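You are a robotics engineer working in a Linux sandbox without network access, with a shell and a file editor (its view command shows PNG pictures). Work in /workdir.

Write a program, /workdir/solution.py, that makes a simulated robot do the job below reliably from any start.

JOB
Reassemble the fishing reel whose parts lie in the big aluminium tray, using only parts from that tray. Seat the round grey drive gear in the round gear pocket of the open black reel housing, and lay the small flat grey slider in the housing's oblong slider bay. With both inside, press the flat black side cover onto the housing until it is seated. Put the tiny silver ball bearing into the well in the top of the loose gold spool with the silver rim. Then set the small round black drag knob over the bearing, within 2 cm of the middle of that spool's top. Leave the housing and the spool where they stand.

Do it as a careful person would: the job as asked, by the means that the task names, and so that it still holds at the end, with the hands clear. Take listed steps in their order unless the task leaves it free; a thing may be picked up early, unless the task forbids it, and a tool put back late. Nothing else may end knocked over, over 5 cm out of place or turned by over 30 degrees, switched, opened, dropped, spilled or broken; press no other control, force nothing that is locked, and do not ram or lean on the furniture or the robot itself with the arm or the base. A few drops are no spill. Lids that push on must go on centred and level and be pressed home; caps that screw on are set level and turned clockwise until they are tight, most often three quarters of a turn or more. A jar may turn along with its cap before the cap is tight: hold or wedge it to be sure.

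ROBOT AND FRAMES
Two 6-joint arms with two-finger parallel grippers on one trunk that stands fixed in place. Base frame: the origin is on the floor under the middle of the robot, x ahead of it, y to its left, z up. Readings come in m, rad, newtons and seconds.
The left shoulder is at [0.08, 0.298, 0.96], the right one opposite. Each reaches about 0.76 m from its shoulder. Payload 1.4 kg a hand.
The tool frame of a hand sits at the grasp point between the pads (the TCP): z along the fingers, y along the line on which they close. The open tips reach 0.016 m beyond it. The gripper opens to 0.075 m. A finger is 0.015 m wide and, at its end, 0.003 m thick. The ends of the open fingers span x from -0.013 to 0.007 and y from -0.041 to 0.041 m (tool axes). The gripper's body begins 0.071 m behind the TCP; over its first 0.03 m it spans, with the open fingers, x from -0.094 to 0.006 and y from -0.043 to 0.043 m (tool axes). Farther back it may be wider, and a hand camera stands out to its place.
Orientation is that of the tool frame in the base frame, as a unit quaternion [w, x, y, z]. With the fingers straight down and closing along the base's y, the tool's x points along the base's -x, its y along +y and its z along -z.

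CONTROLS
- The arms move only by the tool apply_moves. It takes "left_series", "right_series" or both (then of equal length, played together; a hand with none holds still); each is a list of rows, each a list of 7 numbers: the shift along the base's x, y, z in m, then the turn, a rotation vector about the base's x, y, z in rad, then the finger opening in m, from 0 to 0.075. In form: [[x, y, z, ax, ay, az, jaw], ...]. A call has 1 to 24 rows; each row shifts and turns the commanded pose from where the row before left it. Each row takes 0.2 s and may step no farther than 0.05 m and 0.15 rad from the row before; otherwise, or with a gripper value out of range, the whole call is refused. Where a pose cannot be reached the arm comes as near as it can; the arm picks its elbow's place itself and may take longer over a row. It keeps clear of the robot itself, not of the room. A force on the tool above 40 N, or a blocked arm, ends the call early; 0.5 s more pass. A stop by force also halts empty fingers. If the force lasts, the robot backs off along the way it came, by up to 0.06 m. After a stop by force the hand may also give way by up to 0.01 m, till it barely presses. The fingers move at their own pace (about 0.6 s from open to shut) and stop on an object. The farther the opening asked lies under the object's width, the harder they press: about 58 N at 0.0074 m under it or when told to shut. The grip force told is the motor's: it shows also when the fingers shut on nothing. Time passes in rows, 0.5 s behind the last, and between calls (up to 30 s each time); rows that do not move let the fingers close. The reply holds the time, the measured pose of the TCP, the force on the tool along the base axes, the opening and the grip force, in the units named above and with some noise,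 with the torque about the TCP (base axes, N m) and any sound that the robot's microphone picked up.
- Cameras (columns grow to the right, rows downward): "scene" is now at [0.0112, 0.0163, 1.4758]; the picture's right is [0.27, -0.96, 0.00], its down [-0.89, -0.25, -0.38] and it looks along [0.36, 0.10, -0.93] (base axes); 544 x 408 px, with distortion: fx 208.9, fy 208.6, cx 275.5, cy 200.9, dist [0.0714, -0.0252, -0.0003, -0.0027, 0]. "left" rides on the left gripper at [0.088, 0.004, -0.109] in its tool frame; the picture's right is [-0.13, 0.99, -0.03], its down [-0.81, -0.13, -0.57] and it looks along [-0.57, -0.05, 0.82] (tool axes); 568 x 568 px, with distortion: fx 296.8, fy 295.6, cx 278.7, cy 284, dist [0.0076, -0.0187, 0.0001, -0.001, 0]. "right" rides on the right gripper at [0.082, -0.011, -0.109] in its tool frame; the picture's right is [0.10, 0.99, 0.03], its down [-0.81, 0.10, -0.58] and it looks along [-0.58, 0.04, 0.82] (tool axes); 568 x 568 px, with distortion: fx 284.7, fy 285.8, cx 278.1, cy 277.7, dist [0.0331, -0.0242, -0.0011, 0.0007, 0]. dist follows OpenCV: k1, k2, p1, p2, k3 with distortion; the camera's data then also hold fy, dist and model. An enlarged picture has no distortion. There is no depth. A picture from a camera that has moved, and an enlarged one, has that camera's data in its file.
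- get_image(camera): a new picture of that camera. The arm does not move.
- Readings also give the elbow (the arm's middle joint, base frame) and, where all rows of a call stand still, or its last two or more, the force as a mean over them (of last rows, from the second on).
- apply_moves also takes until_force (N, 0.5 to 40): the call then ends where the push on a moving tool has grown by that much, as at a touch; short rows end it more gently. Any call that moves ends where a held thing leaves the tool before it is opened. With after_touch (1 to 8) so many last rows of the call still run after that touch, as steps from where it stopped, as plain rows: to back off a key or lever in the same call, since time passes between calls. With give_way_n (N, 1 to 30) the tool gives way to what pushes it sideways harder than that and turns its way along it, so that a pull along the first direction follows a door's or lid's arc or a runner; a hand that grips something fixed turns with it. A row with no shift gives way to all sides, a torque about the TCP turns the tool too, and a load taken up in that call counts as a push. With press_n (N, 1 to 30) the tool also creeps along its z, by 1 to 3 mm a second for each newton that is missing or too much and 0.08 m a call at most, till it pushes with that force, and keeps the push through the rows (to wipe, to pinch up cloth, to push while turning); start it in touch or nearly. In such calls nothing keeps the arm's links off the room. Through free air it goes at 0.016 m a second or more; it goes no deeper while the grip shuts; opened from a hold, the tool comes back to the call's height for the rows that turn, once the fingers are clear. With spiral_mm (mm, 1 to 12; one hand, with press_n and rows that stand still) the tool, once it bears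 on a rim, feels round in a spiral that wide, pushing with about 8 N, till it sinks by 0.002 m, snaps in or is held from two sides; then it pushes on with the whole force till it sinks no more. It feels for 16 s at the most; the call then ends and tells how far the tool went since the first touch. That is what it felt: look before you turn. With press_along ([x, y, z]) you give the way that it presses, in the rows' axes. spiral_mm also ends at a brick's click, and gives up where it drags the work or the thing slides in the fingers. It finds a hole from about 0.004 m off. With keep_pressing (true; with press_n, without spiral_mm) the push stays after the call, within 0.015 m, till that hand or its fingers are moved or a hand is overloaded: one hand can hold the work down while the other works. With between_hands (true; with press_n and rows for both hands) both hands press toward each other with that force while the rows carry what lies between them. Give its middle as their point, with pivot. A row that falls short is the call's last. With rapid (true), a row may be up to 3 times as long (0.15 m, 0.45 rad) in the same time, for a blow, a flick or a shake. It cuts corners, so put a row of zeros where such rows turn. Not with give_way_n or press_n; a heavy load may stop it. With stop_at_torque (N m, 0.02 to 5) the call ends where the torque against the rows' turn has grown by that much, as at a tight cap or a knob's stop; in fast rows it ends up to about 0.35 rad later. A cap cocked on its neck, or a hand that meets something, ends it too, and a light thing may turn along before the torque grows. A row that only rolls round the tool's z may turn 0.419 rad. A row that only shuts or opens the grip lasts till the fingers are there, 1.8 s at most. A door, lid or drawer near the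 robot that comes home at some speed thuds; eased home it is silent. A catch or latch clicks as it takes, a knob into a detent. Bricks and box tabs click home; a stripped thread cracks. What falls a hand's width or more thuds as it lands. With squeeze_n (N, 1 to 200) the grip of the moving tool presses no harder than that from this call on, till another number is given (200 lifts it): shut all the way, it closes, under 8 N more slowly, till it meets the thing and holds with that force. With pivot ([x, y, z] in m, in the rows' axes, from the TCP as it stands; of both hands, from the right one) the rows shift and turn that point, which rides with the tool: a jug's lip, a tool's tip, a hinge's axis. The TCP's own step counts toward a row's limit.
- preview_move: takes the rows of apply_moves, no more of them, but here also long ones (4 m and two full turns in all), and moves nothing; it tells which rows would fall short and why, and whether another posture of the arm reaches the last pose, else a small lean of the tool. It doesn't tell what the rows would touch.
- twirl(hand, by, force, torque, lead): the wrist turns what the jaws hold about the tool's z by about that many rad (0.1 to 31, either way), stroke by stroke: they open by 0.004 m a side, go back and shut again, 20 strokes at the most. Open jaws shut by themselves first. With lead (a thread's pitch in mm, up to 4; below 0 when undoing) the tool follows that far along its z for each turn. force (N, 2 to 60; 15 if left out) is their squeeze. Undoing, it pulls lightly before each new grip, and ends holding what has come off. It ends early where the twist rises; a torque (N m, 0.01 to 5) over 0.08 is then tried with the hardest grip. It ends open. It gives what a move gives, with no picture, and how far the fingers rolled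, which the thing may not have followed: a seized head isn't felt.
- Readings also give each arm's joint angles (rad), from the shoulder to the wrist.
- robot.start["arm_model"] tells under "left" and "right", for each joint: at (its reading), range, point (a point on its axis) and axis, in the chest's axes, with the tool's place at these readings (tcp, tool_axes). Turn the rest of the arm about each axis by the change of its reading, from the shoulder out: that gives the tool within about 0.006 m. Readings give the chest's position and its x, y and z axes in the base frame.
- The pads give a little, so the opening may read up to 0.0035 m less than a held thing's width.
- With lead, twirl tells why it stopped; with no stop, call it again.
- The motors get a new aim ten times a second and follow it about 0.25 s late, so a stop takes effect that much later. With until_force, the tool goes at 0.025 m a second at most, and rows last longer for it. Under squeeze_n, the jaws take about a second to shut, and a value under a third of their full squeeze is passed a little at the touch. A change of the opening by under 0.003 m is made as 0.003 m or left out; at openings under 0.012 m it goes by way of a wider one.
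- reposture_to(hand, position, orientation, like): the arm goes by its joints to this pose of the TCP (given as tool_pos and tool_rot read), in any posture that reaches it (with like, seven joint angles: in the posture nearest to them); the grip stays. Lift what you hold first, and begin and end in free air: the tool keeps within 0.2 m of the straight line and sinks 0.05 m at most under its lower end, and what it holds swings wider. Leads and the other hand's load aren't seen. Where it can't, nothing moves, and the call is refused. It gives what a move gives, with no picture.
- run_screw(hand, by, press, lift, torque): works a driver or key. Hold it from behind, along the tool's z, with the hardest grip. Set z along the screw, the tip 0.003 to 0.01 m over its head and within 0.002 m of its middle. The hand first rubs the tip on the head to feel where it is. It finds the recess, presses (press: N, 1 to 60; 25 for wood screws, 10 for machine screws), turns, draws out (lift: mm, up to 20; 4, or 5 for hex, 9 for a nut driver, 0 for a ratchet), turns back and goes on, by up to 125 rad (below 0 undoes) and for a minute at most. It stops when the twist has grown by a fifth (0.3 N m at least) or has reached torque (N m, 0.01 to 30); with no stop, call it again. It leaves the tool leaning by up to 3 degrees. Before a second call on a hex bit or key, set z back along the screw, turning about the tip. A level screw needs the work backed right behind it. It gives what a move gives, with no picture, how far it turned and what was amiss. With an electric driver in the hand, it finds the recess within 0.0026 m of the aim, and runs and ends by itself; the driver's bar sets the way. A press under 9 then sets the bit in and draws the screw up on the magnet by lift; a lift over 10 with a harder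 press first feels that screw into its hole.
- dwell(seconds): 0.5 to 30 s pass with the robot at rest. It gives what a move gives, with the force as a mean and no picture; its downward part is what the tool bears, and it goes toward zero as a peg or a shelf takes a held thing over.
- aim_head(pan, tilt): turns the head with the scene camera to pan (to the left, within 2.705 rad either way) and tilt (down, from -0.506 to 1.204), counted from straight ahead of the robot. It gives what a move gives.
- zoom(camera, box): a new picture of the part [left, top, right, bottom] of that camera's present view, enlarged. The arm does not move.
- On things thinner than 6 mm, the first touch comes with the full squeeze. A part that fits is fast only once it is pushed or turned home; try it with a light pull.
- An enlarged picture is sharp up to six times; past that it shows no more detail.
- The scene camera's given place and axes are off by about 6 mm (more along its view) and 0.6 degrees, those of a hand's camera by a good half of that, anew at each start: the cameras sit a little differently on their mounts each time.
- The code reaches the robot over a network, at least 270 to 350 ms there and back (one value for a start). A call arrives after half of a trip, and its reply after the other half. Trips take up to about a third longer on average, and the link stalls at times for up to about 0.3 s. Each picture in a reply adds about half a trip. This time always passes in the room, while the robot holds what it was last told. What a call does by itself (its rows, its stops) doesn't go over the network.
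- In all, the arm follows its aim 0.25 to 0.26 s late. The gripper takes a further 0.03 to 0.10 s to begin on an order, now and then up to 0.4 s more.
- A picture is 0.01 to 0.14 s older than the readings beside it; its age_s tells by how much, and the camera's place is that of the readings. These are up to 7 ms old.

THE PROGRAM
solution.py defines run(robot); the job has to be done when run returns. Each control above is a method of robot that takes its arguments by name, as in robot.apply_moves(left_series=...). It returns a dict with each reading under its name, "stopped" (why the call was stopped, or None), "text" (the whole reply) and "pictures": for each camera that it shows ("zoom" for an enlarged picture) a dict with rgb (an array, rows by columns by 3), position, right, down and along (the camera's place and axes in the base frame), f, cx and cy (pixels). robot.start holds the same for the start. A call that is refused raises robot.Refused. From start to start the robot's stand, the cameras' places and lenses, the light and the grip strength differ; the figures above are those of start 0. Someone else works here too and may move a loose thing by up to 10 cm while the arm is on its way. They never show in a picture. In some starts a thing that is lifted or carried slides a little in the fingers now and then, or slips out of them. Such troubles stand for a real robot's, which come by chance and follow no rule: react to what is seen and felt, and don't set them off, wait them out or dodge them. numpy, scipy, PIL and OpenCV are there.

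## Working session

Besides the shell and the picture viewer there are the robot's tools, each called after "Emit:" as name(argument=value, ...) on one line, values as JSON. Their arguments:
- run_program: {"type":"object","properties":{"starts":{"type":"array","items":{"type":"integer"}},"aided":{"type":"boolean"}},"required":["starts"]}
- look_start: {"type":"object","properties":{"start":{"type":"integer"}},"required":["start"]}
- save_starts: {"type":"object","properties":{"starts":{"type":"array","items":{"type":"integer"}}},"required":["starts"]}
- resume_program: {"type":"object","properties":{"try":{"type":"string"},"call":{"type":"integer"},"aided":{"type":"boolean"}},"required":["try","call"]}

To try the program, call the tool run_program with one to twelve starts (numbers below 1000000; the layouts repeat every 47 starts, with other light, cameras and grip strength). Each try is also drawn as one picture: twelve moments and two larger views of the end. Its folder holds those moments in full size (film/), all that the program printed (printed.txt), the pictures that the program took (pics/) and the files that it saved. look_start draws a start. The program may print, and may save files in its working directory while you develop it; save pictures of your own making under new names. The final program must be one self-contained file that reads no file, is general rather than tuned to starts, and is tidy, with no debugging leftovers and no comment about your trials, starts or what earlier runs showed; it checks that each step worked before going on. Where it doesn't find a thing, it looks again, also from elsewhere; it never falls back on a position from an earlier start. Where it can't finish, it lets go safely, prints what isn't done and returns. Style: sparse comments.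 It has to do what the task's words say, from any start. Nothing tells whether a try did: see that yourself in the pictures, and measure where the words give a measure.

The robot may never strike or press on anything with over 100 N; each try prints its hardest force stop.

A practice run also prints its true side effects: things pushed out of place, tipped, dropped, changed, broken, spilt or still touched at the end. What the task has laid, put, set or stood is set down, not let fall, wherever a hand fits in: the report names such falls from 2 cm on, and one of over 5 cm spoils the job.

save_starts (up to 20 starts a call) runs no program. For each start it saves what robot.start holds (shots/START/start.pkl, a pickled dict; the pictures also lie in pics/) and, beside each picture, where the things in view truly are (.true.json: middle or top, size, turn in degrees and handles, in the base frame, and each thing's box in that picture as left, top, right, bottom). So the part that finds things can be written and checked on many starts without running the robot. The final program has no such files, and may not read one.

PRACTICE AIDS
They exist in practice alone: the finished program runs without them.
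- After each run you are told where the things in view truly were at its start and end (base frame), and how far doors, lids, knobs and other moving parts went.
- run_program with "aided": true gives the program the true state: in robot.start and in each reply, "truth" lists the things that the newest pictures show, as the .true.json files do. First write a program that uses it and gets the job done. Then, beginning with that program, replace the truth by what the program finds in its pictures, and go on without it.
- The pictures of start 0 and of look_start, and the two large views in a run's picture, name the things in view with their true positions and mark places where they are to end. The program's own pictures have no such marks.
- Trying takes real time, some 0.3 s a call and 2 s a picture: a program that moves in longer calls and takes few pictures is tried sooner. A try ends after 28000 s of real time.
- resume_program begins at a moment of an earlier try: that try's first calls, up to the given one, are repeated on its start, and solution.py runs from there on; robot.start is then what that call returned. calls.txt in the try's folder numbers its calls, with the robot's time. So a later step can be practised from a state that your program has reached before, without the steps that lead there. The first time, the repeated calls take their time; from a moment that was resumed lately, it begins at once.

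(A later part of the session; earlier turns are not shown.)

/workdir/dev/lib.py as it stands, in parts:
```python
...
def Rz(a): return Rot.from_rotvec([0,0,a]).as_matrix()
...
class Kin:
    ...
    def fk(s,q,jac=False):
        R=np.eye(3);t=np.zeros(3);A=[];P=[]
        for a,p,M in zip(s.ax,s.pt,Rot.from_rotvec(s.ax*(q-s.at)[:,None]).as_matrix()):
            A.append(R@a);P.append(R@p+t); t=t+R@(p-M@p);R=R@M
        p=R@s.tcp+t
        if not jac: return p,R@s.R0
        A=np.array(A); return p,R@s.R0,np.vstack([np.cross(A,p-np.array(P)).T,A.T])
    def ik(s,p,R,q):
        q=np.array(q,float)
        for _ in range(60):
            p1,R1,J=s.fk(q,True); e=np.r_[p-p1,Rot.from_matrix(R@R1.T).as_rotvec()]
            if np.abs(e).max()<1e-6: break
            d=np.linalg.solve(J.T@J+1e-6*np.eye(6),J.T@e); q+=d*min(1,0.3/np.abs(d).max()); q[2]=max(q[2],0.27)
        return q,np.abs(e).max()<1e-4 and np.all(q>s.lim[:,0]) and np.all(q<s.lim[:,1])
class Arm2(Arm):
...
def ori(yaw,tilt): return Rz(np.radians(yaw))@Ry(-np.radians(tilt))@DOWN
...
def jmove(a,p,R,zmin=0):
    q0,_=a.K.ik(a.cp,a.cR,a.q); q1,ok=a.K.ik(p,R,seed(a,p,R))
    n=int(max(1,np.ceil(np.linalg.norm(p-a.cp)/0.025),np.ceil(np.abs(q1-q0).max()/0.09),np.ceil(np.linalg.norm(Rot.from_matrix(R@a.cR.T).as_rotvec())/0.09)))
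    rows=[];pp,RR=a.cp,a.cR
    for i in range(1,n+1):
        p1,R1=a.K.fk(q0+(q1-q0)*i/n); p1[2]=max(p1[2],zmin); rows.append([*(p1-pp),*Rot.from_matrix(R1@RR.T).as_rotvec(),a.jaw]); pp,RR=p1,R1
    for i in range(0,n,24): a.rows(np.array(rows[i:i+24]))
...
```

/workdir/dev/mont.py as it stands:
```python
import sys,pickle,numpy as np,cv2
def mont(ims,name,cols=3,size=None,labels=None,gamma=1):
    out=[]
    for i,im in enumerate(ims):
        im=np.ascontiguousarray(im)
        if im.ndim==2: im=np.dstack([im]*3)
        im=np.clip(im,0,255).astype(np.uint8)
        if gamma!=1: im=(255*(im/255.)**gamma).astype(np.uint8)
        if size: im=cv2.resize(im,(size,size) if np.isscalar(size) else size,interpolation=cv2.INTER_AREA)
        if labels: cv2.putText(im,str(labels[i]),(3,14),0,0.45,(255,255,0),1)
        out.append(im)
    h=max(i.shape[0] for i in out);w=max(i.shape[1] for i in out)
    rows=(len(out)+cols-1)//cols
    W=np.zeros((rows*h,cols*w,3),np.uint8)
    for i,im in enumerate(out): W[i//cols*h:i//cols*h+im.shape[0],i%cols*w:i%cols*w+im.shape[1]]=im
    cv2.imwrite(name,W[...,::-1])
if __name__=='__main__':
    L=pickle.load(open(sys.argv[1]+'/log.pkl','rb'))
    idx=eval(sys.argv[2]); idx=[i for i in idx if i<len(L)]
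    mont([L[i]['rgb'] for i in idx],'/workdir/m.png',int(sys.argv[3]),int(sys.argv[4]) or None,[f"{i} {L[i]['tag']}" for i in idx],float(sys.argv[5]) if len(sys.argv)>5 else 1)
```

View /workdir/start0/pics/000_scene.png

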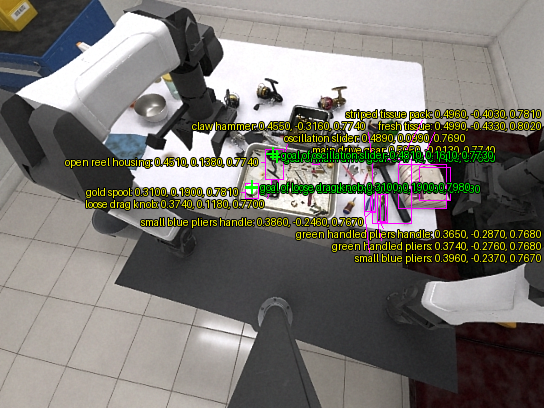

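```bash
cd /workdir && cat dev/errfit.py && cat dev/pick.py && python3 -c "
import pickle
for r in ('004_start5','006_start37','007_start37','009_start1'):
    L=pickle.load(open(f'runs/{r}/log.pkl','rb')); print(r,[(i,l['tag']) for i,l in enumerate(L)][::2])
" | cut -c1-1500; python3 dev/mont.py runs/006_start37 "[10,13,27,79,2,75]" 3 0 0.7
```

```text
from eba import *
V,O,Pm,info=pickle.load(open('e2.pkl','rb'))
st=pickle.load(open('shots/37/start.pkl','rb')); K=Kin(st,'left')
D=[]
for n,(R,C) in V.items():
    P=get(n)[0]
    if P['side']!='left': continue
    R0,C0=pose(P); q=np.array(P['read']['left_joint angles'])[K.J]; p,Rt,J=K.fk(q,True)
    e=np.r_[Rot.from_matrix(R@R0.T).as_rotvec(),C-C0*1000]
    Jc=np.vstack([J[3:],(J[:3]+np.cross(J[3:].T,C0-p).T)*1000])
    D.append(dict(n=n,e=e,Jc=Jc,Rt=Rt,q=q,H=info[n],J=J,p=p,C0=C0,F=np.r_[P['read']['left_wrist_force'],P['read']['left_wrist_torque']]))
for a,b in zip(D,D[1:]): b['dq']=b['q']-a['q']
D[0]['dq']=D[0]['q']-K.at
def basis(d,kind):
    B=[np.vstack([np.zeros((3,3)),np.eye(3)]),np.kron(np.eye(2),d['Rt'])]
    if 'o' in kind: B.append(d['Jc'])
    if 'g' in kind:
        com=d['Rt']@[-0.04,0,-0.13]; tau=(d['J'][:3]+np.cross(d['J'][3:].T,com).T)[2]; B.append(d['Jc']*tau)
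    if 'l' in kind: B.append(d['Jc']*(d['q']-1))
    if 's' in kind: B+= [d['Jc']*np.sin(d['q']),d['Jc']*np.cos(d['q'])]
    if 'b' in kind: B.append(d['Jc']*np.sign(d['dq']))
    if 'G' in kind: B.append((d['Jc']*np.tanh(tau/0.01))[:,3:])
    return np.hstack(B)
for kind in ('o','og','ol','ogl','ogb','ogG','ogs','oglbG'):
    w=np.ones(len(D))
    for it in range(8):
        Ws=[np.linalg.cholesky(np.linalg.inv(np.linalg.inv(d['H'])+np.diag([.001**2]*3+[.2**2]*3))).T for d in D]
        A_=np.vstack([wi*W@basis(d,kind) for d,W,wi in zip(D,Ws,w)]); y=np.concatenate([wi*W@d['e'] for d,W,wi in zip(D,Ws,w)])
        n=A_.shape[1]; pr=np.r_[[1/2.]*3,[1/.01]*3,[1/3.]*3,[1/.1]*(n-9)]
        x=np.linalg.lstsq(np.vstack([A_,np.diag(pr)]),np.r_[y,np.zeros(n)],rcond=None)[0]
        r=np.array([d['e']-basis(d,kind)@x for d in D]); m=np.array([np.linalg.norm(W@ri) for W,ri in zip(Ws,r)]); w=1/np.sqrt(1+(m/np.median(m)/1.5)**2)
    rt=np.array([ri[3:]+np.cross(ri[:3],(d['p']-d['C0'])*1000) for ri,d in zip(r,D)])
    print(kind,'rot mrad',np.median(np.abs(r[:,:3]),0)*1000,'cam',np.median(np.abs(r[:,3:]),0),'tcp',np.median(np.abs(rt),0),np.percentile(np.abs(rt),85,axis=0)); print('   ',x[:3],x[3:6]*1000,x[6:9],(x[9:]*1000).round(1))
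import sys; sys.path.insert(0,'/workdir/dev')
from ba import *
from mont import mont
A=pickle.load(open('/workdir/runs/006_start37/log.pkl','rb'));B=pickle.load(open('/workdir/runs/007_start37/log.pkl','rb'))
BA=pickle.load(open('/workdir/ba.pkl','rb'))
def get(n):
    L=A if n[0]=='A' else B; i=int(n[1:]); P=L[i]; f=n[0]+str(i//2*2)
    if f in BA['names'] and BA['cnt'][BA['names'].index(f)]>=20:
        k=BA['names'].index(f); return P,BA['R'][k],BA['C'][k]
    R,C=pose(P)
    if P['side']=='left': return P,Rot.from_rotvec(np.radians([2.1,1.6,0.6])).as_matrix()@R,C+[0,0,-0.006]
    return P,Rot.from_rotvec(np.radians([-3.5,1.3,0.6])).as_matrix()@R,C+[0,-0.005,0]
def grid(n,o,yaw,half,res=0.0001,step=5,gamma=0.55):
    P,R,C=get(n); M=Rz(np.radians(yaw)); N=int(2*half/1000/res)
    im,_=rect(P,R,C,np.array(o)+M@[-half/1000,half/1000,0],M[:,0],-M[:,1],(N,N),res)
    im=(255*(im/255.)**gamma).astype(np.uint8)
    for a in range(-half//step*step,half+1,step):
        u=int(round((a+half)/1000/res)); cv2.putText(im,str(a),(u-8,N-4),0,0.4,(255,0,0),1); cv2.putText(im,str(-a),(0,u+4),0,0.4,(255,0,0),1)
        for b in range(-half//step*step,half+1,step): cv2.circle(im,(u,int(round((b+half)/1000/res))),1,(0,255,255),-1)
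    return im
if __name__=='__main__':
    mont([grid('B53',[0.476,-0.003,0.778],-122,45),grid('B21',[0.321,-0.008,0.763],-96,45)],'m.png',2)
004_start5 [(0, 'over'), (2, 'gear pocket zoom'), (4, 'gear pocket zoom'), (6, 'main drive gear zoom'), (8, 'main drive gear zoom'), (10, 'oscillation slider zoom'), (12, 'oscillation slider zoom'), (14, 'reel side cover zoom'), (16, 'reel side cover zoom'), (18, 'gold spool zoom'), (20, 'gold spool zoom'), (22, 'loose drag knob zoom'), (24, 'loose drag knob zoom'), (26, 'large ball bearing zoom'), (28, 'large ball bearing zoom')]
006_start37 [(0, 'slider bay'), (2, 'slider bay'), (4, 'slider bay'), (6, 'slider bay'), (8, 'slider bay'), (10, 'slider bay'), (12, 'slider bay'), (14, 'slider bay'), (16, 'slider bay'), (18, 'slider bay'), (20, 'oscillation slider'), (22, 'oscillation slider'), (24, 'oscillation slider'), (26, 'oscillation slider'), (28, 'oscillation slider'), (30, 'oscillation slider'), (32, 'oscillation slider'), (34, 'reel side cover'), (36, 'reel side cover'), (38, 'reel side cover'), (40, 'reel side cover'), (42, 'reel side cover'), (44, 'reel side cover'), (46, 'reel side cover'), (48, 'reel side cover'), (50, 'reel side cover'), (52, 'gold spool'), (54, 'gold spool'), (56, 'gold spool'), (58, 'gold spool'), (60, 'loose drag knob'), (62, 'loose drag knob'), (64, 'loose drag knob'), (66, 'loose drag knob'), (68, 'loose drag knob'), (70, 'large ball bearing'), (72, 'large ball bearing'), (74, 'main drive gear'), (76, 'main drive gear'), (78, 'main drive gear'), (80, 'main drive gear'), (82, 'main drive gear'), (84, 'main drive gear'), (86, 'slider bay'), (88, 'slider bay'), (90, 'slider bay'), (92, 'slider bay'), (94, 'oscillation slider'), (96, 'oscillation slider'), (98, 'reel side cover'), (100, 'reel side cover'),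 (102, 'reel side cover'), (104, 'reel side cover')]
007_start37 [(0, 'reel side cover'), (2, 'reel side cover'), (4, 'reel side cover'), (6, 'reel side cover'), (8, 'reel side cover'), (10, 'reel side cover'), (12, 'reel side cover'), (14, 'reel side cover'), (16, 'reel side cover'), (18, 'reel side cover'), (20, 'reel side cover'), (22, 'reel side cover'), (24, 'gold spool'), (26, 'gold spool'), (28, 'gold spool'), (30, 'gold spool'), (32, 'gold spool'), (34, 'loose drag knob'), (36, 'loose drag knob'), (38, 'loose drag knob'), (40, 'loose drag knob'), (42, 'loose drag knob'), (44, 'loose drag knob'), (46, 'large ball bearing'), (48, 'large ball bearing'), (50, 'slider bay'), (52, 'slider bay'), (54, 'jaw 0.075'), (56, 'jaw 0.05'), (58, 'jaw 0.03'), (60, 'jaw 0.015'), (62, 'jaw 0.0')]
009_start1 [(0, '-30 0'), (2, '-30 0.05'), (4, '-75 0.03'), (6, '-120 0.0'), (8, '-120 0.03'), (10, '15 0.03'), (12, '60 0.0'), (14, '60 0.075'), (16, 'scene')]
```

View /workdir/m.png

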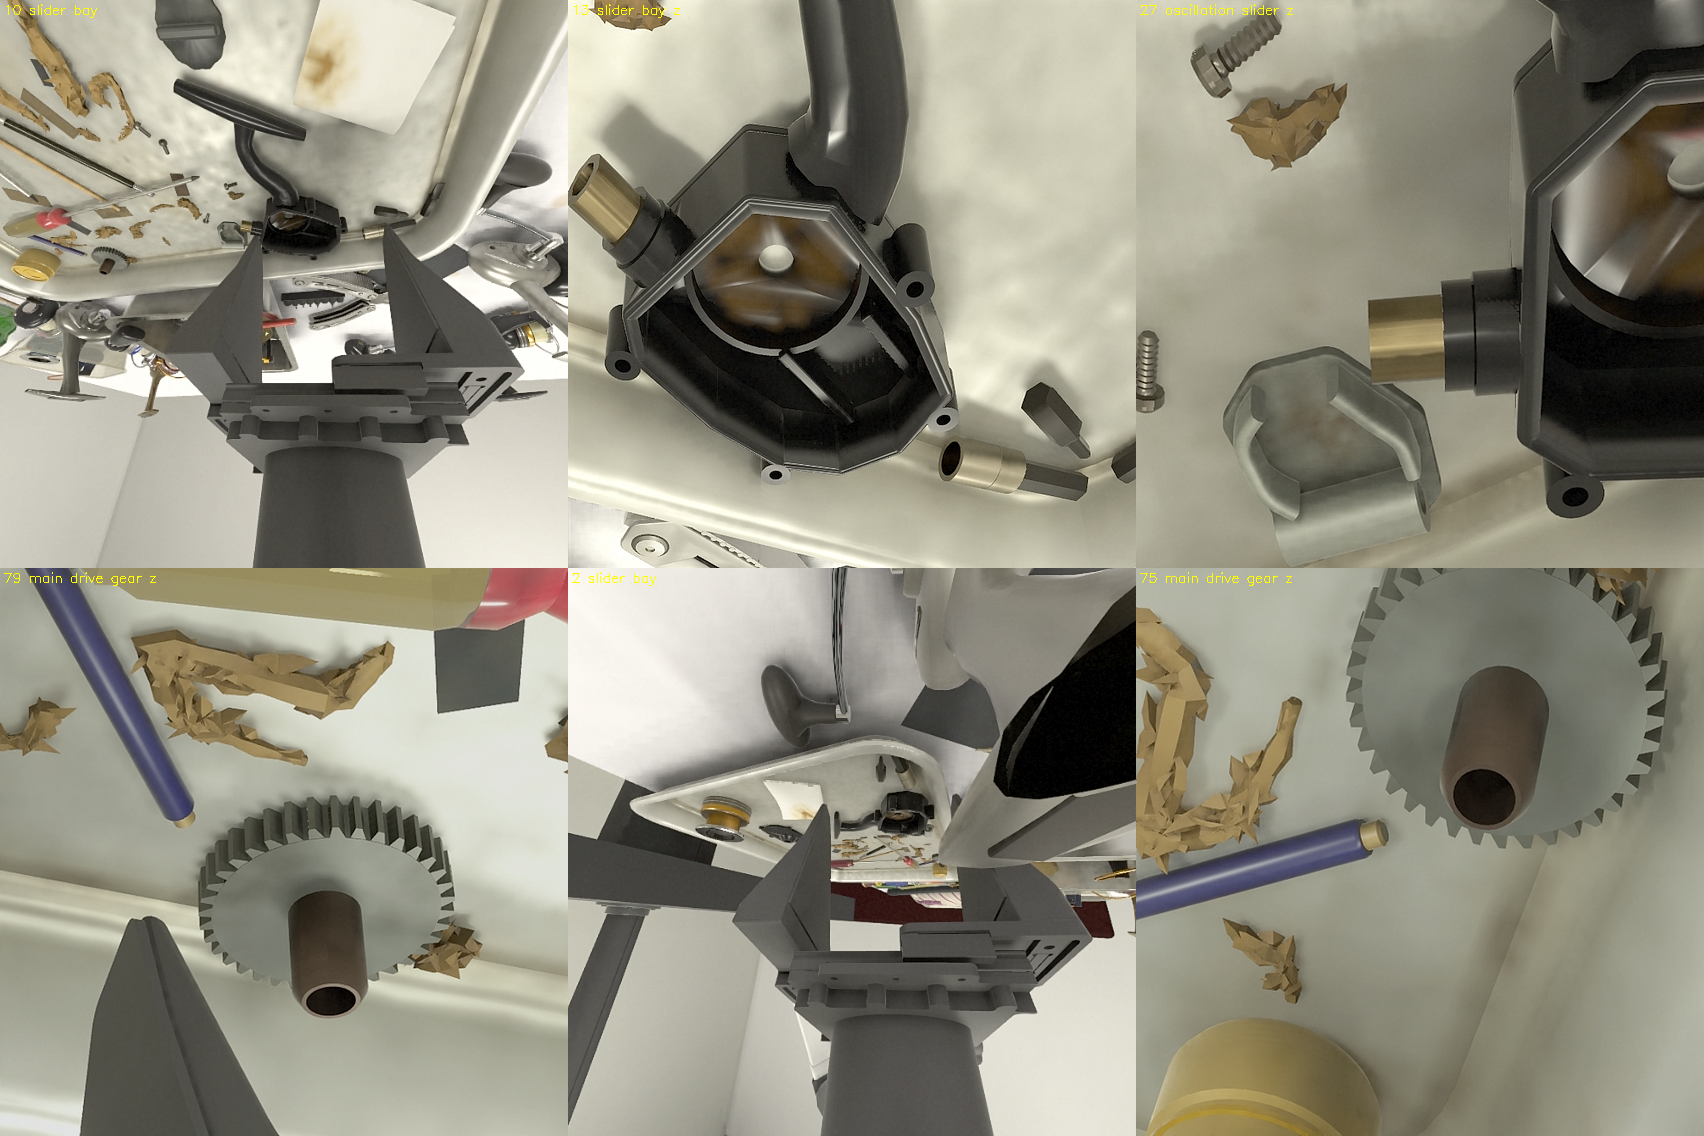

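```bash
cd /workdir && python3 -c "
import sys; sys.path.insert(0,'dev')
import pickle
from mont import mont
B=pickle.load(open('runs/007_start37/log.pkl','rb'));C=pickle.load(open('runs/009_start1/log.pkl','rb'))
print([(i,l['tag'],l['box'],l.get('side')) for i,l in enumerate(C)])
print([(i,l['tag'],l['box'],l.get('side')) for i,l in enumerate(B)][54:])
mont([B[57]['rgb'],B[61]['rgb'],C[1]['rgb'],C[5]['rgb'],C[9]['rgb'],C[-1]['rgb']],'m.png',3,gamma=0.7)
"
```

```text
[(0, '-30 0', None, 'right'), (1, '-30 0 z', [np.float64(208.3588858764565), np.float64(130.1130031937427), np.float64(348.3588858764565), np.float64(270.1130031937427)], 'right'), (2, '-30 0.05', None, 'right'), (3, '-30 0.05 z', [np.float64(208.3588858764565), np.float64(130.1130031937427), np.float64(348.3588858764565), np.float64(270.1130031937427)], 'right'), (4, '-75 0.03', None, 'right'), (5, '-75 0.03 z', [np.float64(200.0456018568196), np.float64(131.82617918369021), np.float64(340.0456018568196), np.float64(271.8261791836902)], 'right'), (6, '-120 0.0', None, 'right'), (7, '-120 0.0 z', [np.float64(136.56289380500917), np.float64(133.02275602914165), np.float64(276.56289380500914), np.float64(273.02275602914165)], 'right'), (8, '-120 0.03', None, 'right'), (9, '-120 0.03 z', [np.float64(136.3514793864315), np.float64(132.99506391516832), np.float64(276.3514793864315), np.float64(272.9950639151683)], 'right'), (10, '15 0.03', None, 'right'), (11, '15 0.03 z', [np.float64(198.38160134988766), np.float64(129.52699268543302), np.float64(338.38160134988766), np.float64(269.526992685433)], 'right'), (12, '60 0.0', None, 'right'), (13, '60 0.0 z', [np.float64(198.51364293066194), np.float64(129.5498801381524), np.float64(338.51364293066194), np.float64(269.5498801381524)], 'right'), (14, '60 0.075', None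, 'right'), (15, '60 0.075 z', [np.float64(198.51364293066194), np.float64(129.5498801381524), np.float64(338.51364293066194), np.float64(269.5498801381524)], 'right'), (16, 'scene', None, None)]
[(54, 'jaw 0.075', None, 'left'), (55, 'jaw 0.075 z', [np.float64(193.80617430498887), np.float64(116.73306353262709), np.float64(443.8061743049889), np.float64(366.73306353262706)], 'left'), (56, 'jaw 0.05', None, 'left'), (57, 'jaw 0.05 z', [np.float64(218.93658983494657), np.float64(141.63430450430883), np.float64(418.9365898349466), np.float64(341.63430450430883)], 'left'), (58, 'jaw 0.03', None, 'left'), (59, 'jaw 0.03 z', [np.float64(238.82762787410354), np.float64(161.82514863669587), np.float64(398.82762787410354), np.float64(321.82514863669587)], 'left'), (60, 'jaw 0.015', None, 'left'), (61, 'jaw 0.015 z', [np.float64(253.95912853851218), np.float64(176.6673951637784), np.float64(383.9591285385122), np.float64(306.6673951637784)], 'left'), (62, 'jaw 0.0', None, 'left'), (63, 'jaw 0.0 z', [np.float64(268.81320959083075), np.float64(191.60846586842737), np.float64(368.81320959083075), np.float64(291.6084658684274)], 'left')]
```

View /workdir/m.png

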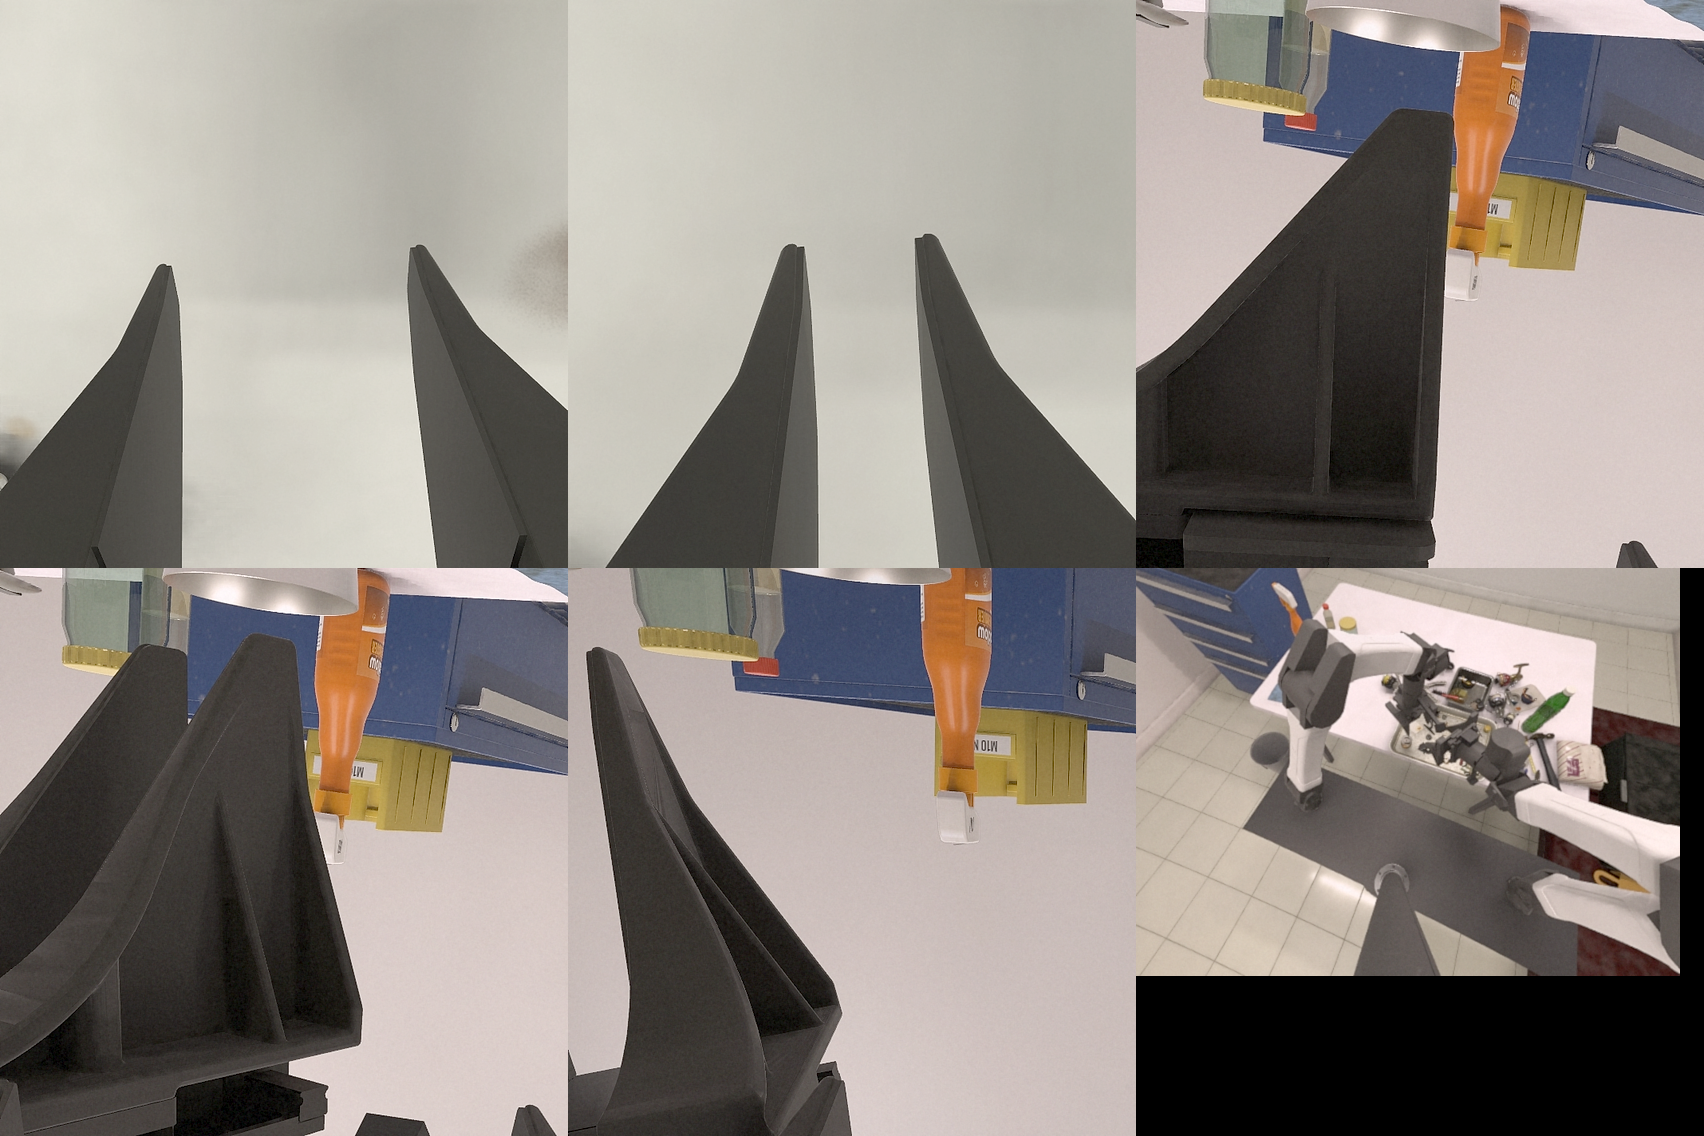

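```bash
cd /workdir && cat > solution.py <<'EOF'
import sys; sys.path.insert(0,'/workdir/dev')
from lib import *
np.set_printoptions(precision=2)
def run(robot):
    a=Arm2(robot,'left'); rng=np.random.default_rng(0)
    g=np.array([0.49,0.08,0.86]); R=ori(-25,18); jmove(a,g,R)
    q0=a.K.ik(a.cp,a.cR,a.q)[0]; M=Rz(np.radians(-27))
    print('dq/dz',np.linalg.solve(a.K.fk(q0,True)[2],[0,0,1,0,0,0])); print(M.T@a.K.fk(q0,True)[2][:3])
    def go(qs):
        rows=[];pp,RR=a.cp,a.cR
        for q in qs:
            p1,R1=a.K.fk(q); rows.append([*(p1-pp),*Rot.from_matrix(R1@RR.T).as_rotvec(),a.jaw]); pp,RR=p1,R1
        a.rows(np.array(rows))
    up=np.linalg.solve(a.K.fk(q0,True)[2],[0,0,1,0,0,0])/1000
    band=np.array([4,18,14,12,5,8])/1000
    pats={'z25 fast':[up*h for h in (25,25,0)],'z25 slow':[up*h for h in (25,25,20,15,10,5,0)],'z18':[up*h for h in (18,18,9,0)],
      'band3':[band*h*np.sign(up+1e-9) for h in (3,3,0)],'band4':[band*h*np.sign(up+1e-9) for h in (4,4,2,0)],'band2.5':[band*h*np.sign(up+1e-9) for h in (2.5,2.5,0)],
      'dither':[band*h for h in (1.8,-1.7,1.6,-1.5,1.4,-1.3,1.2,-1.1,1,-.9,.8,-.7,.6,0)],
      'dither2':[band*h*(-1)**i for i,h in enumerate(list(np.linspace(1.8,0.7,23))+[0])]}
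    for n,pat in pats.items():
        E=[]
        for i in range(10):
            t=g+rng.uniform(-1,1,3)*0.001; q=a.K.ik(t,R,q0)[0]; go([q+d for d in pat]); E.append(M.T@(a.p-t)*1000)
        E=np.array(E)[1:]; p=a.p; go([q]); print(n,'mean',E.mean(0),'sd',E.std(0),'creep',(a.p-p)*1000)
EOF
```

```text
(no output)
```

Emit:
run_program(starts=[6,1], aided=true)

```text
start 6: the program crashed; ended at 74 s after 46 calls; force stops 0; side effects: none; picture: runs/011_start6/film.png
truly, at the start (base frame, m): main drive gear middle [0.565, -0.131, 0.777], turned -29.0 degrees; gear pocket top [0.56, 0.029, 0.771], turned -121.0 degrees; oscillation slider middle [0.567, -0.018, 0.773], turned -68.0 degrees; slider bay top [0.57, 0.044, 0.776], turned -121.0 degrees; open reel housing middle [0.536, 0.026, 0.777], turned -121.0 degrees; large ball bearing middle [0.389, -0.026, 0.771], turned -71.0 degrees; gold spool well top [0.406, 0.1, 0.792], turned -95.0 degrees; loose drag knob middle [0.457, 0.019, 0.774], turned 103.0 degrees; gold spool middle [0.406, 0.1, 0.785], turned -95.0 degrees; reel side cover middle [0.405, 0.024, 0.773], turned -95.0 degrees; folded used tissue middle [0.487, 0.087, 0.771], its own corners [[0.483, 0.121, 0.769], [0.481, 0.12, 0.769], [0.48, 0.12, 0.77], [0.484, 0.12, 0.77]], 29% lying open; green handled pliers handle middle [0.382, -0.379, 0.771], turned to 0.0 degrees (shut 0.0, open 32.0); greasy tissue shred middle [0.375, -0.06, 0.772], turned -135.0 degrees; green handled pliers middle [0.393, -0.37, 0.771], turned 171.0 degrees; greasy tissue shred middle [0.436, -0.045, 0.772], turned -177.0 degrees; aluminium work tray middle [0.466, -0.03, 0.779], turned -95.0 degrees
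truly, at the end (base frame, m): main drive gear middle [0.565, -0.131, 0.777], turned -29.0 degrees; gear pocket top [0.56, 0.029, 0.771], turned -121.0 degrees; oscillation slider middle [0.567, -0.018, 0.773], turned -68.0 degrees; slider bay top [0.57, 0.044, 0.776], turned -121.0 degrees; open reel housing middle [0.536, 0.026, 0.777], turned -121.0 degrees; large ball bearing middle [0.389, -0.026, 0.771], turned -71.0 degrees; gold spool well top [0.406, 0.1, 0.792], turned -95.0 degrees; loose drag knob middle [0.457, 0.019, 0.774], turned 103.0 degrees; gold spool middle [0.406, 0.1, 0.785], turned -95.0 degrees; folded used tissue middle [0.487, 0.087, 0.771], its own corners [[0.483, 0.121, 0.769], [0.481, 0.12, 0.769], [0.48, 0.12, 0.77], [0.484, 0.12, 0.77]], 29% lying open; large cross screwdriver bit middle [0.575, 0.101, 0.772], turned 179.0 degrees; medium flat screwdriver bit middle [0.57, 0.126, 0.772], turned 134.0 degrees; bit extension middle [0.589, 0.099, 0.773], turned -93.0 degrees; reel side cover middle [0.405, 0.024, 0.773], turned -95.0 degrees; aluminium work tray middle [0.466, -0.03, 0.779], turned -95.0 degrees; greasy tissue shred middle [0.473, -0.034, 0.77], turned 158.0 degrees
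truly, parts that move: green handled pliers handle turns from 0 (shut) to 32 (open) degrees: 0 at the start, 0 to 0 on the way, 0 at the end
dq/dz [-0.   -0.86 -2.54  3.4  -0.   -0.  ]
[[-0.   -0.1  -0.29 -0.24  0.    0.  ]
 [-0.48  0.    0.    0.    0.17 -0.04]
 [ 0.   -0.46 -0.28 -0.03  0.    0.  ]]
z25 fast mean [ 2.61 -1.88  6.27] sd [0.66 0.59 1.4 ] creep [-1.   0.7 -1.6]
z25 slow mean [ 0.75 -1.86  5.62] sd [0.41 0.34 1.37] creep [-0.1  0.  -0.1]
z18 mean [ 0.98 -2.14  6.63] sd [0.73 0.42 1.82] creep [0. 0. 0.]
band3 mean [ 4.35 -1.84 10.59] sd [1.16 0.91 1.28] creep [ 0.1  1.  -1.2]
Traceback (most recent call last):
  File "solution.py", line 23, in run
    t=g+rng.uniform(-1,1,3)*0.001; q=a.K.ik(t,R,q0)[0]; go([q+d for d in pat]); E.append(M.T@(a.p-t)*1000)
                                                        ~~^^^^^^^^^^^^^^^^^^^^
  File "solution.py", line 13, in go
    a.rows(np.array(rows))
    ~~~~~~^^^^^^^^^^^^^^^^
  File "/workdir/dev/lib.py", line 74, in rows
    r=super().rows(rows,**k)
  File "/workdir/dev/lib.py", line 22, in rows
    s.last=s.r.apply_moves(**{s.side+'_series':[[float(v) for v in r] for r in rows]},**k); s.note(s.last); return s.last
           ~~~~~~~~~~~~~~~^^^^^^^^^^^^^^^^^^^^^^^^^^^^^^^^^^^^^^^^^^^^^^^^^^^^^^^^^^^^^^^^
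Refused: row 1 steps farther than a row can; nothing moved

start 1: the program crashed; ended at 75 s after 46 calls; force stops 0; side effects: none; picture: runs/011_start1/film.png
truly, at the start (base frame, m): main drive gear middle [0.585, -0.085, 0.762], turned -57.0 degrees; gear pocket top [0.56, 0.073, 0.756], turned -114.0 degrees; oscillation slider middle [0.574, 0.027, 0.758], turned -100.0 degrees; slider bay top [0.569, 0.089, 0.761], turned -114.0 degrees; open reel housing middle [0.538, 0.068, 0.762], turned -114.0 degrees; large ball bearing middle [0.394, -0.003, 0.756], turned -84.0 degrees; gold spool well top [0.399, 0.126, 0.777], turned -88.0 degrees; loose drag knob middle [0.458, 0.055, 0.759], turned 129.0 degrees; gold spool middle [0.399, 0.126, 0.77], turned -88.0 degrees; green handled pliers handle middle [0.42, -0.363, 0.756], turned to 0.0 degrees (shut 0.0, open 32.0); green handled pliers middle [0.429, -0.352, 0.756], turned -179.0 degrees; small blue pliers handle middle [0.455, -0.314, 0.755], turned to 0.0 degrees (shut 0.0, open 32.0); reel side cover middle [0.408, 0.05, 0.758], turned -88.0 degrees; small blue pliers middle [0.465, -0.305, 0.755], turned 171.0 degrees; stubby screwdriver middle [0.428, -0.249, 0.763], turned -174.0 degrees; folded used tissue middle [0.481, 0.123, 0.756], its own corners [[0.474, 0.155, 0.754], [0.471, 0.154, 0.754], [0.471, 0.154, 0.755], [0.474, 0.155, 0.755]], 29% lying open
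truly, at the end (base frame, m): main drive gear middle [0.585, -0.085, 0.762], turned -57.0 degrees; gear pocket top [0.56, 0.073, 0.756], turned -114.0 degrees; oscillation slider middle [0.574, 0.027, 0.758], turned -100.0 degrees; slider bay top [0.569, 0.089, 0.761], turned -114.0 degrees; open reel housing middle [0.538, 0.068, 0.762], turned -114.0 degrees; large ball bearing middle [0.394, -0.003, 0.756], turned -84.0 degrees; gold spool well top [0.399, 0.126, 0.777], turned -88.0 degrees; loose drag knob middle [0.458, 0.055, 0.759], turned 129.0 degrees; gold spool middle [0.399, 0.126, 0.77], turned -88.0 degrees; folded used tissue middle [0.481, 0.123, 0.756], its own corners [[0.474, 0.155, 0.754], [0.471, 0.154, 0.754], [0.471, 0.154, 0.755], [0.474, 0.155, 0.755]], 29% lying open; aluminium work tray middle [0.474, 0.003, 0.764], turned -88.0 degrees; greasy tissue shred middle [0.482, 0.0, 0.755], turned 165.0 degrees; sandpaper strip middle [0.527, 0.009, 0.754], turned 166.0 degrees; reel side cover middle [0.408, 0.05, 0.758], turned -88.0 degrees; greasy tissue shred middle [0.544, 0.008, 0.756], turned -156.0 degrees; greasy tissue shred middle [0.446, -0.015, 0.757], turned -171.0 degrees
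truly, parts that move: green handled pliers handle turns from 0 (shut) to 32 (open) degrees: 0 at the start, 0 to 0 on the way, 0 at the end; small blue pliers handle turns from 0 (shut) to 32 (open) degrees: 0 at the start, 0 to 0 on the way, 0 at the end
dq/dz [-0.   -0.86 -2.54  3.4  -0.    0.  ]
[[-0.   -0.1  -0.29 -0.24  0.    0.  ]
 [-0.48  0.    0.    0.    0.17 -0.04]
 [ 0.   -0.46 -0.28 -0.03  0.    0.  ]]
z25 fast mean [ 1.66 -1.18  5.78] sd [1.34 0.42 1.88] creep [0.1 0.1 0.2]
z25 slow mean [ 0.5  -0.91  6.26] sd [0.53 0.36 1.5 ] creep [-0.1 -0.2  0. ]
z18 mean [ 0.34 -1.11  5.87] sd [0.77 0.31 1.57] creep [0.  0.  0.1]
band3 mean [ 1.82 -2.41 10.48] sd [0.71 0.5  1.01] creep [-2.1  1.1 -4.3]
Traceback (most recent call last):
  File "solution.py", line 23, in run
    t=g+rng.uniform(-1,1,3)*0.001; q=a.K.ik(t,R,q0)[0]; go([q+d for d in pat]); E.append(M.T@(a.p-t)*1000)
                                                        ~~^^^^^^^^^^^^^^^^^^^^
  File "solution.py", line 13, in go
    a.rows(np.array(rows))
    ~~~~~~^^^^^^^^^^^^^^^^
  File "/workdir/dev/lib.py", line 74, in rows
    r=super().rows(rows,**k)
  File "/workdir/dev/lib.py", line 22, in rows
    s.last=s.r.apply_moves(**{s.side+'_series':[[float(v) for v in r] for r in rows]},**k); s.note(s.last); return s.last
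           ~~~~~~~~~~~~~~~^^^^^^^^^^^^^^^^^^^^^^^^^^^^^^^^^^^^^^^^^^^^^^^^^^^^^^^^^^^^^^^^
Refused: row 1 steps farther than a row can; nothing moved
```

```bash
cd /workdir && python3 - <<'EOF'
s=open('solution.py').read()
i=s.index("    pats=");j=s.index("    for n,pat")
s=s[:i]+'''    lat=band*[1,0,0,0,1,1]
    pats={'z25 slow lat':[up*h+lat*k for h,k in zip((25,25,20,15,10,5,0),(3,2,1,.5,.2,0,0))],
      'z25 slower lat':[up*h+lat*k for h,k in zip((25,20,15,12,10,8,6,4,2,0),(3,2,1,.5,.2,0,0,0,0,0))],
      'z25 slow latdith':[up*h+lat*k for h,k in zip((25,25,22,19,16,13,10,7,4,0),(2,-1.8,1.6,-1.4,1.2,-1,.9,-.8,.7,0))],
      'dither':[band*h for h in (1.8,-1.7,1.6,-1.5,1.4,-1.3,1.2,-1.1,1,-.9,.8,-.7,.6,0)],
      'dither2':[band*h*(-1)**i for i,h in enumerate(list(np.linspace(1.8,0.7,23))+[0])],
      'dither3':[band*[1,1,-1,1,1,1]*h*(-1)**i for i,h in enumerate(list(np.linspace(1.8,0.7,23))+[0])],
      'dither4':[band*[1,1,-1,1,1,1]*h*(-1)**i for i,h in enumerate(list(np.linspace(2.4,1.0,23))+[0])]}
'''+s[j:]
s=s.replace("a.rows(np.array(rows))","a.rows(np.array(rows),**({'rapid':True} if np.linalg.norm(np.array(rows)[:,3:6],axis=1).max()>0.15 or np.linalg.norm(np.array(rows)[:,:3],axis=1).max()>0.05 else {}))")
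open('solution.py','w').write(s)
EOF
```

```text
(no output)
```

Emit:
run_program(starts=[6], aided=true)

```text
start 6: the program ran to its end; ended at 294 s after 78 calls; force stops 0; side effects: none; picture: runs/012_start6/film.png
truly, at the start (base frame, m): main drive gear middle [0.565, -0.131, 0.777], turned -29.0 degrees; gear pocket top [0.56, 0.029, 0.771], turned -121.0 degrees; oscillation slider middle [0.567, -0.018, 0.773], turned -68.0 degrees; slider bay top [0.57, 0.044, 0.776], turned -121.0 degrees; open reel housing middle [0.536, 0.026, 0.777], turned -121.0 degrees; large ball bearing middle [0.389, -0.026, 0.771], turned -71.0 degrees; gold spool well top [0.406, 0.1, 0.792], turned -95.0 degrees; loose drag knob middle [0.457, 0.019, 0.774], turned 103.0 degrees; gold spool middle [0.406, 0.1, 0.785], turned -95.0 degrees; reel side cover middle [0.405, 0.024, 0.773], turned -95.0 degrees; folded used tissue middle [0.487, 0.087, 0.771], its own corners [[0.483, 0.121, 0.769], [0.481, 0.12, 0.769], [0.48, 0.12, 0.77], [0.484, 0.12, 0.77]], 29% lying open; green handled pliers handle middle [0.382, -0.379, 0.771], turned to 0.0 degrees (shut 0.0, open 32.0); greasy tissue shred middle [0.375, -0.06, 0.772], turned -135.0 degrees; green handled pliers middle [0.393, -0.37, 0.771], turned 171.0 degrees; greasy tissue shred middle [0.436, -0.045, 0.772], turned -177.0 degrees; aluminium work tray middle [0.466, -0.03, 0.779], turned -95.0 degrees
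truly, at the end (base frame, m): main drive gear middle [0.565, -0.131, 0.777], turned -29.0 degrees; gear pocket top [0.56, 0.029, 0.771], turned -121.0 degrees; oscillation slider middle [0.567, -0.018, 0.773], turned -68.0 degrees; slider bay top [0.57, 0.044, 0.776], turned -121.0 degrees; open reel housing middle [0.536, 0.026, 0.777], turned -121.0 degrees; large ball bearing middle [0.389, -0.026, 0.771], turned -71.0 degrees; gold spool well top [0.406, 0.1, 0.792], turned -95.0 degrees; loose drag knob middle [0.457, 0.019, 0.774], turned 103.0 degrees; gold spool middle [0.406, 0.1, 0.785], turned -95.0 degrees; folded used tissue middle [0.487, 0.087, 0.771], its own corners [[0.483, 0.121, 0.769], [0.481, 0.12, 0.769], [0.48, 0.12, 0.77], [0.484, 0.12, 0.77]], 29% lying open; large cross screwdriver bit middle [0.575, 0.101, 0.772], turned 179.0 degrees; medium flat screwdriver bit middle [0.57, 0.126, 0.772], turned 134.0 degrees; bit extension middle [0.589, 0.099, 0.773], turned -93.0 degrees; reel side cover middle [0.405, 0.024, 0.773], turned -95.0 degrees; aluminium work tray middle [0.466, -0.03, 0.779], turned -95.0 degrees; greasy tissue shred middle [0.473, -0.034, 0.77], turned 158.0 degrees
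truly, parts that move: green handled pliers handle turns from 0 (shut) to 32 (open) degrees: 0 at the start, 0 to 0 on the way, 0 at the end
dq/dz [ 0.   -0.86 -2.54  3.4  -0.   -0.  ]
[[-0.   -0.1  -0.29 -0.24  0.    0.  ]
 [-0.48  0.    0.    0.    0.17 -0.04]
 [ 0.   -0.46 -0.28 -0.03  0.    0.  ]]
z25 slow lat mean [ 1.62 -1.74  6.61] sd [0.84 0.32 2.16] creep [-0.2  0.  -0.3]
z25 slower lat mean [ 1.27 -1.25  6.87] sd [0.72 0.5  1.83] creep [0. 0. 0.]
z25 slow latdith mean [2.13 0.33 8.62] sd [1.06 0.45 1.9 ] creep [ 0.3 -0.1 -0.2]
dither mean [0.15 0.61 2.07] sd [0.89 0.6  1.89] creep [0. 0. 0.]
dither2 mean [-0.14 -0.13  2.03] sd [0.67 0.53 1.2 ] creep [0.1 0.  0.1]
dither3 mean [-0.09  0.42  1.62] sd [0.59 0.44 1.33] creep [ 0.   0.  -0.1]
dither4 mean [-0.1   1.27  2.38] sd [0.93 0.39 0.99] creep [0. 0. 0.]
```

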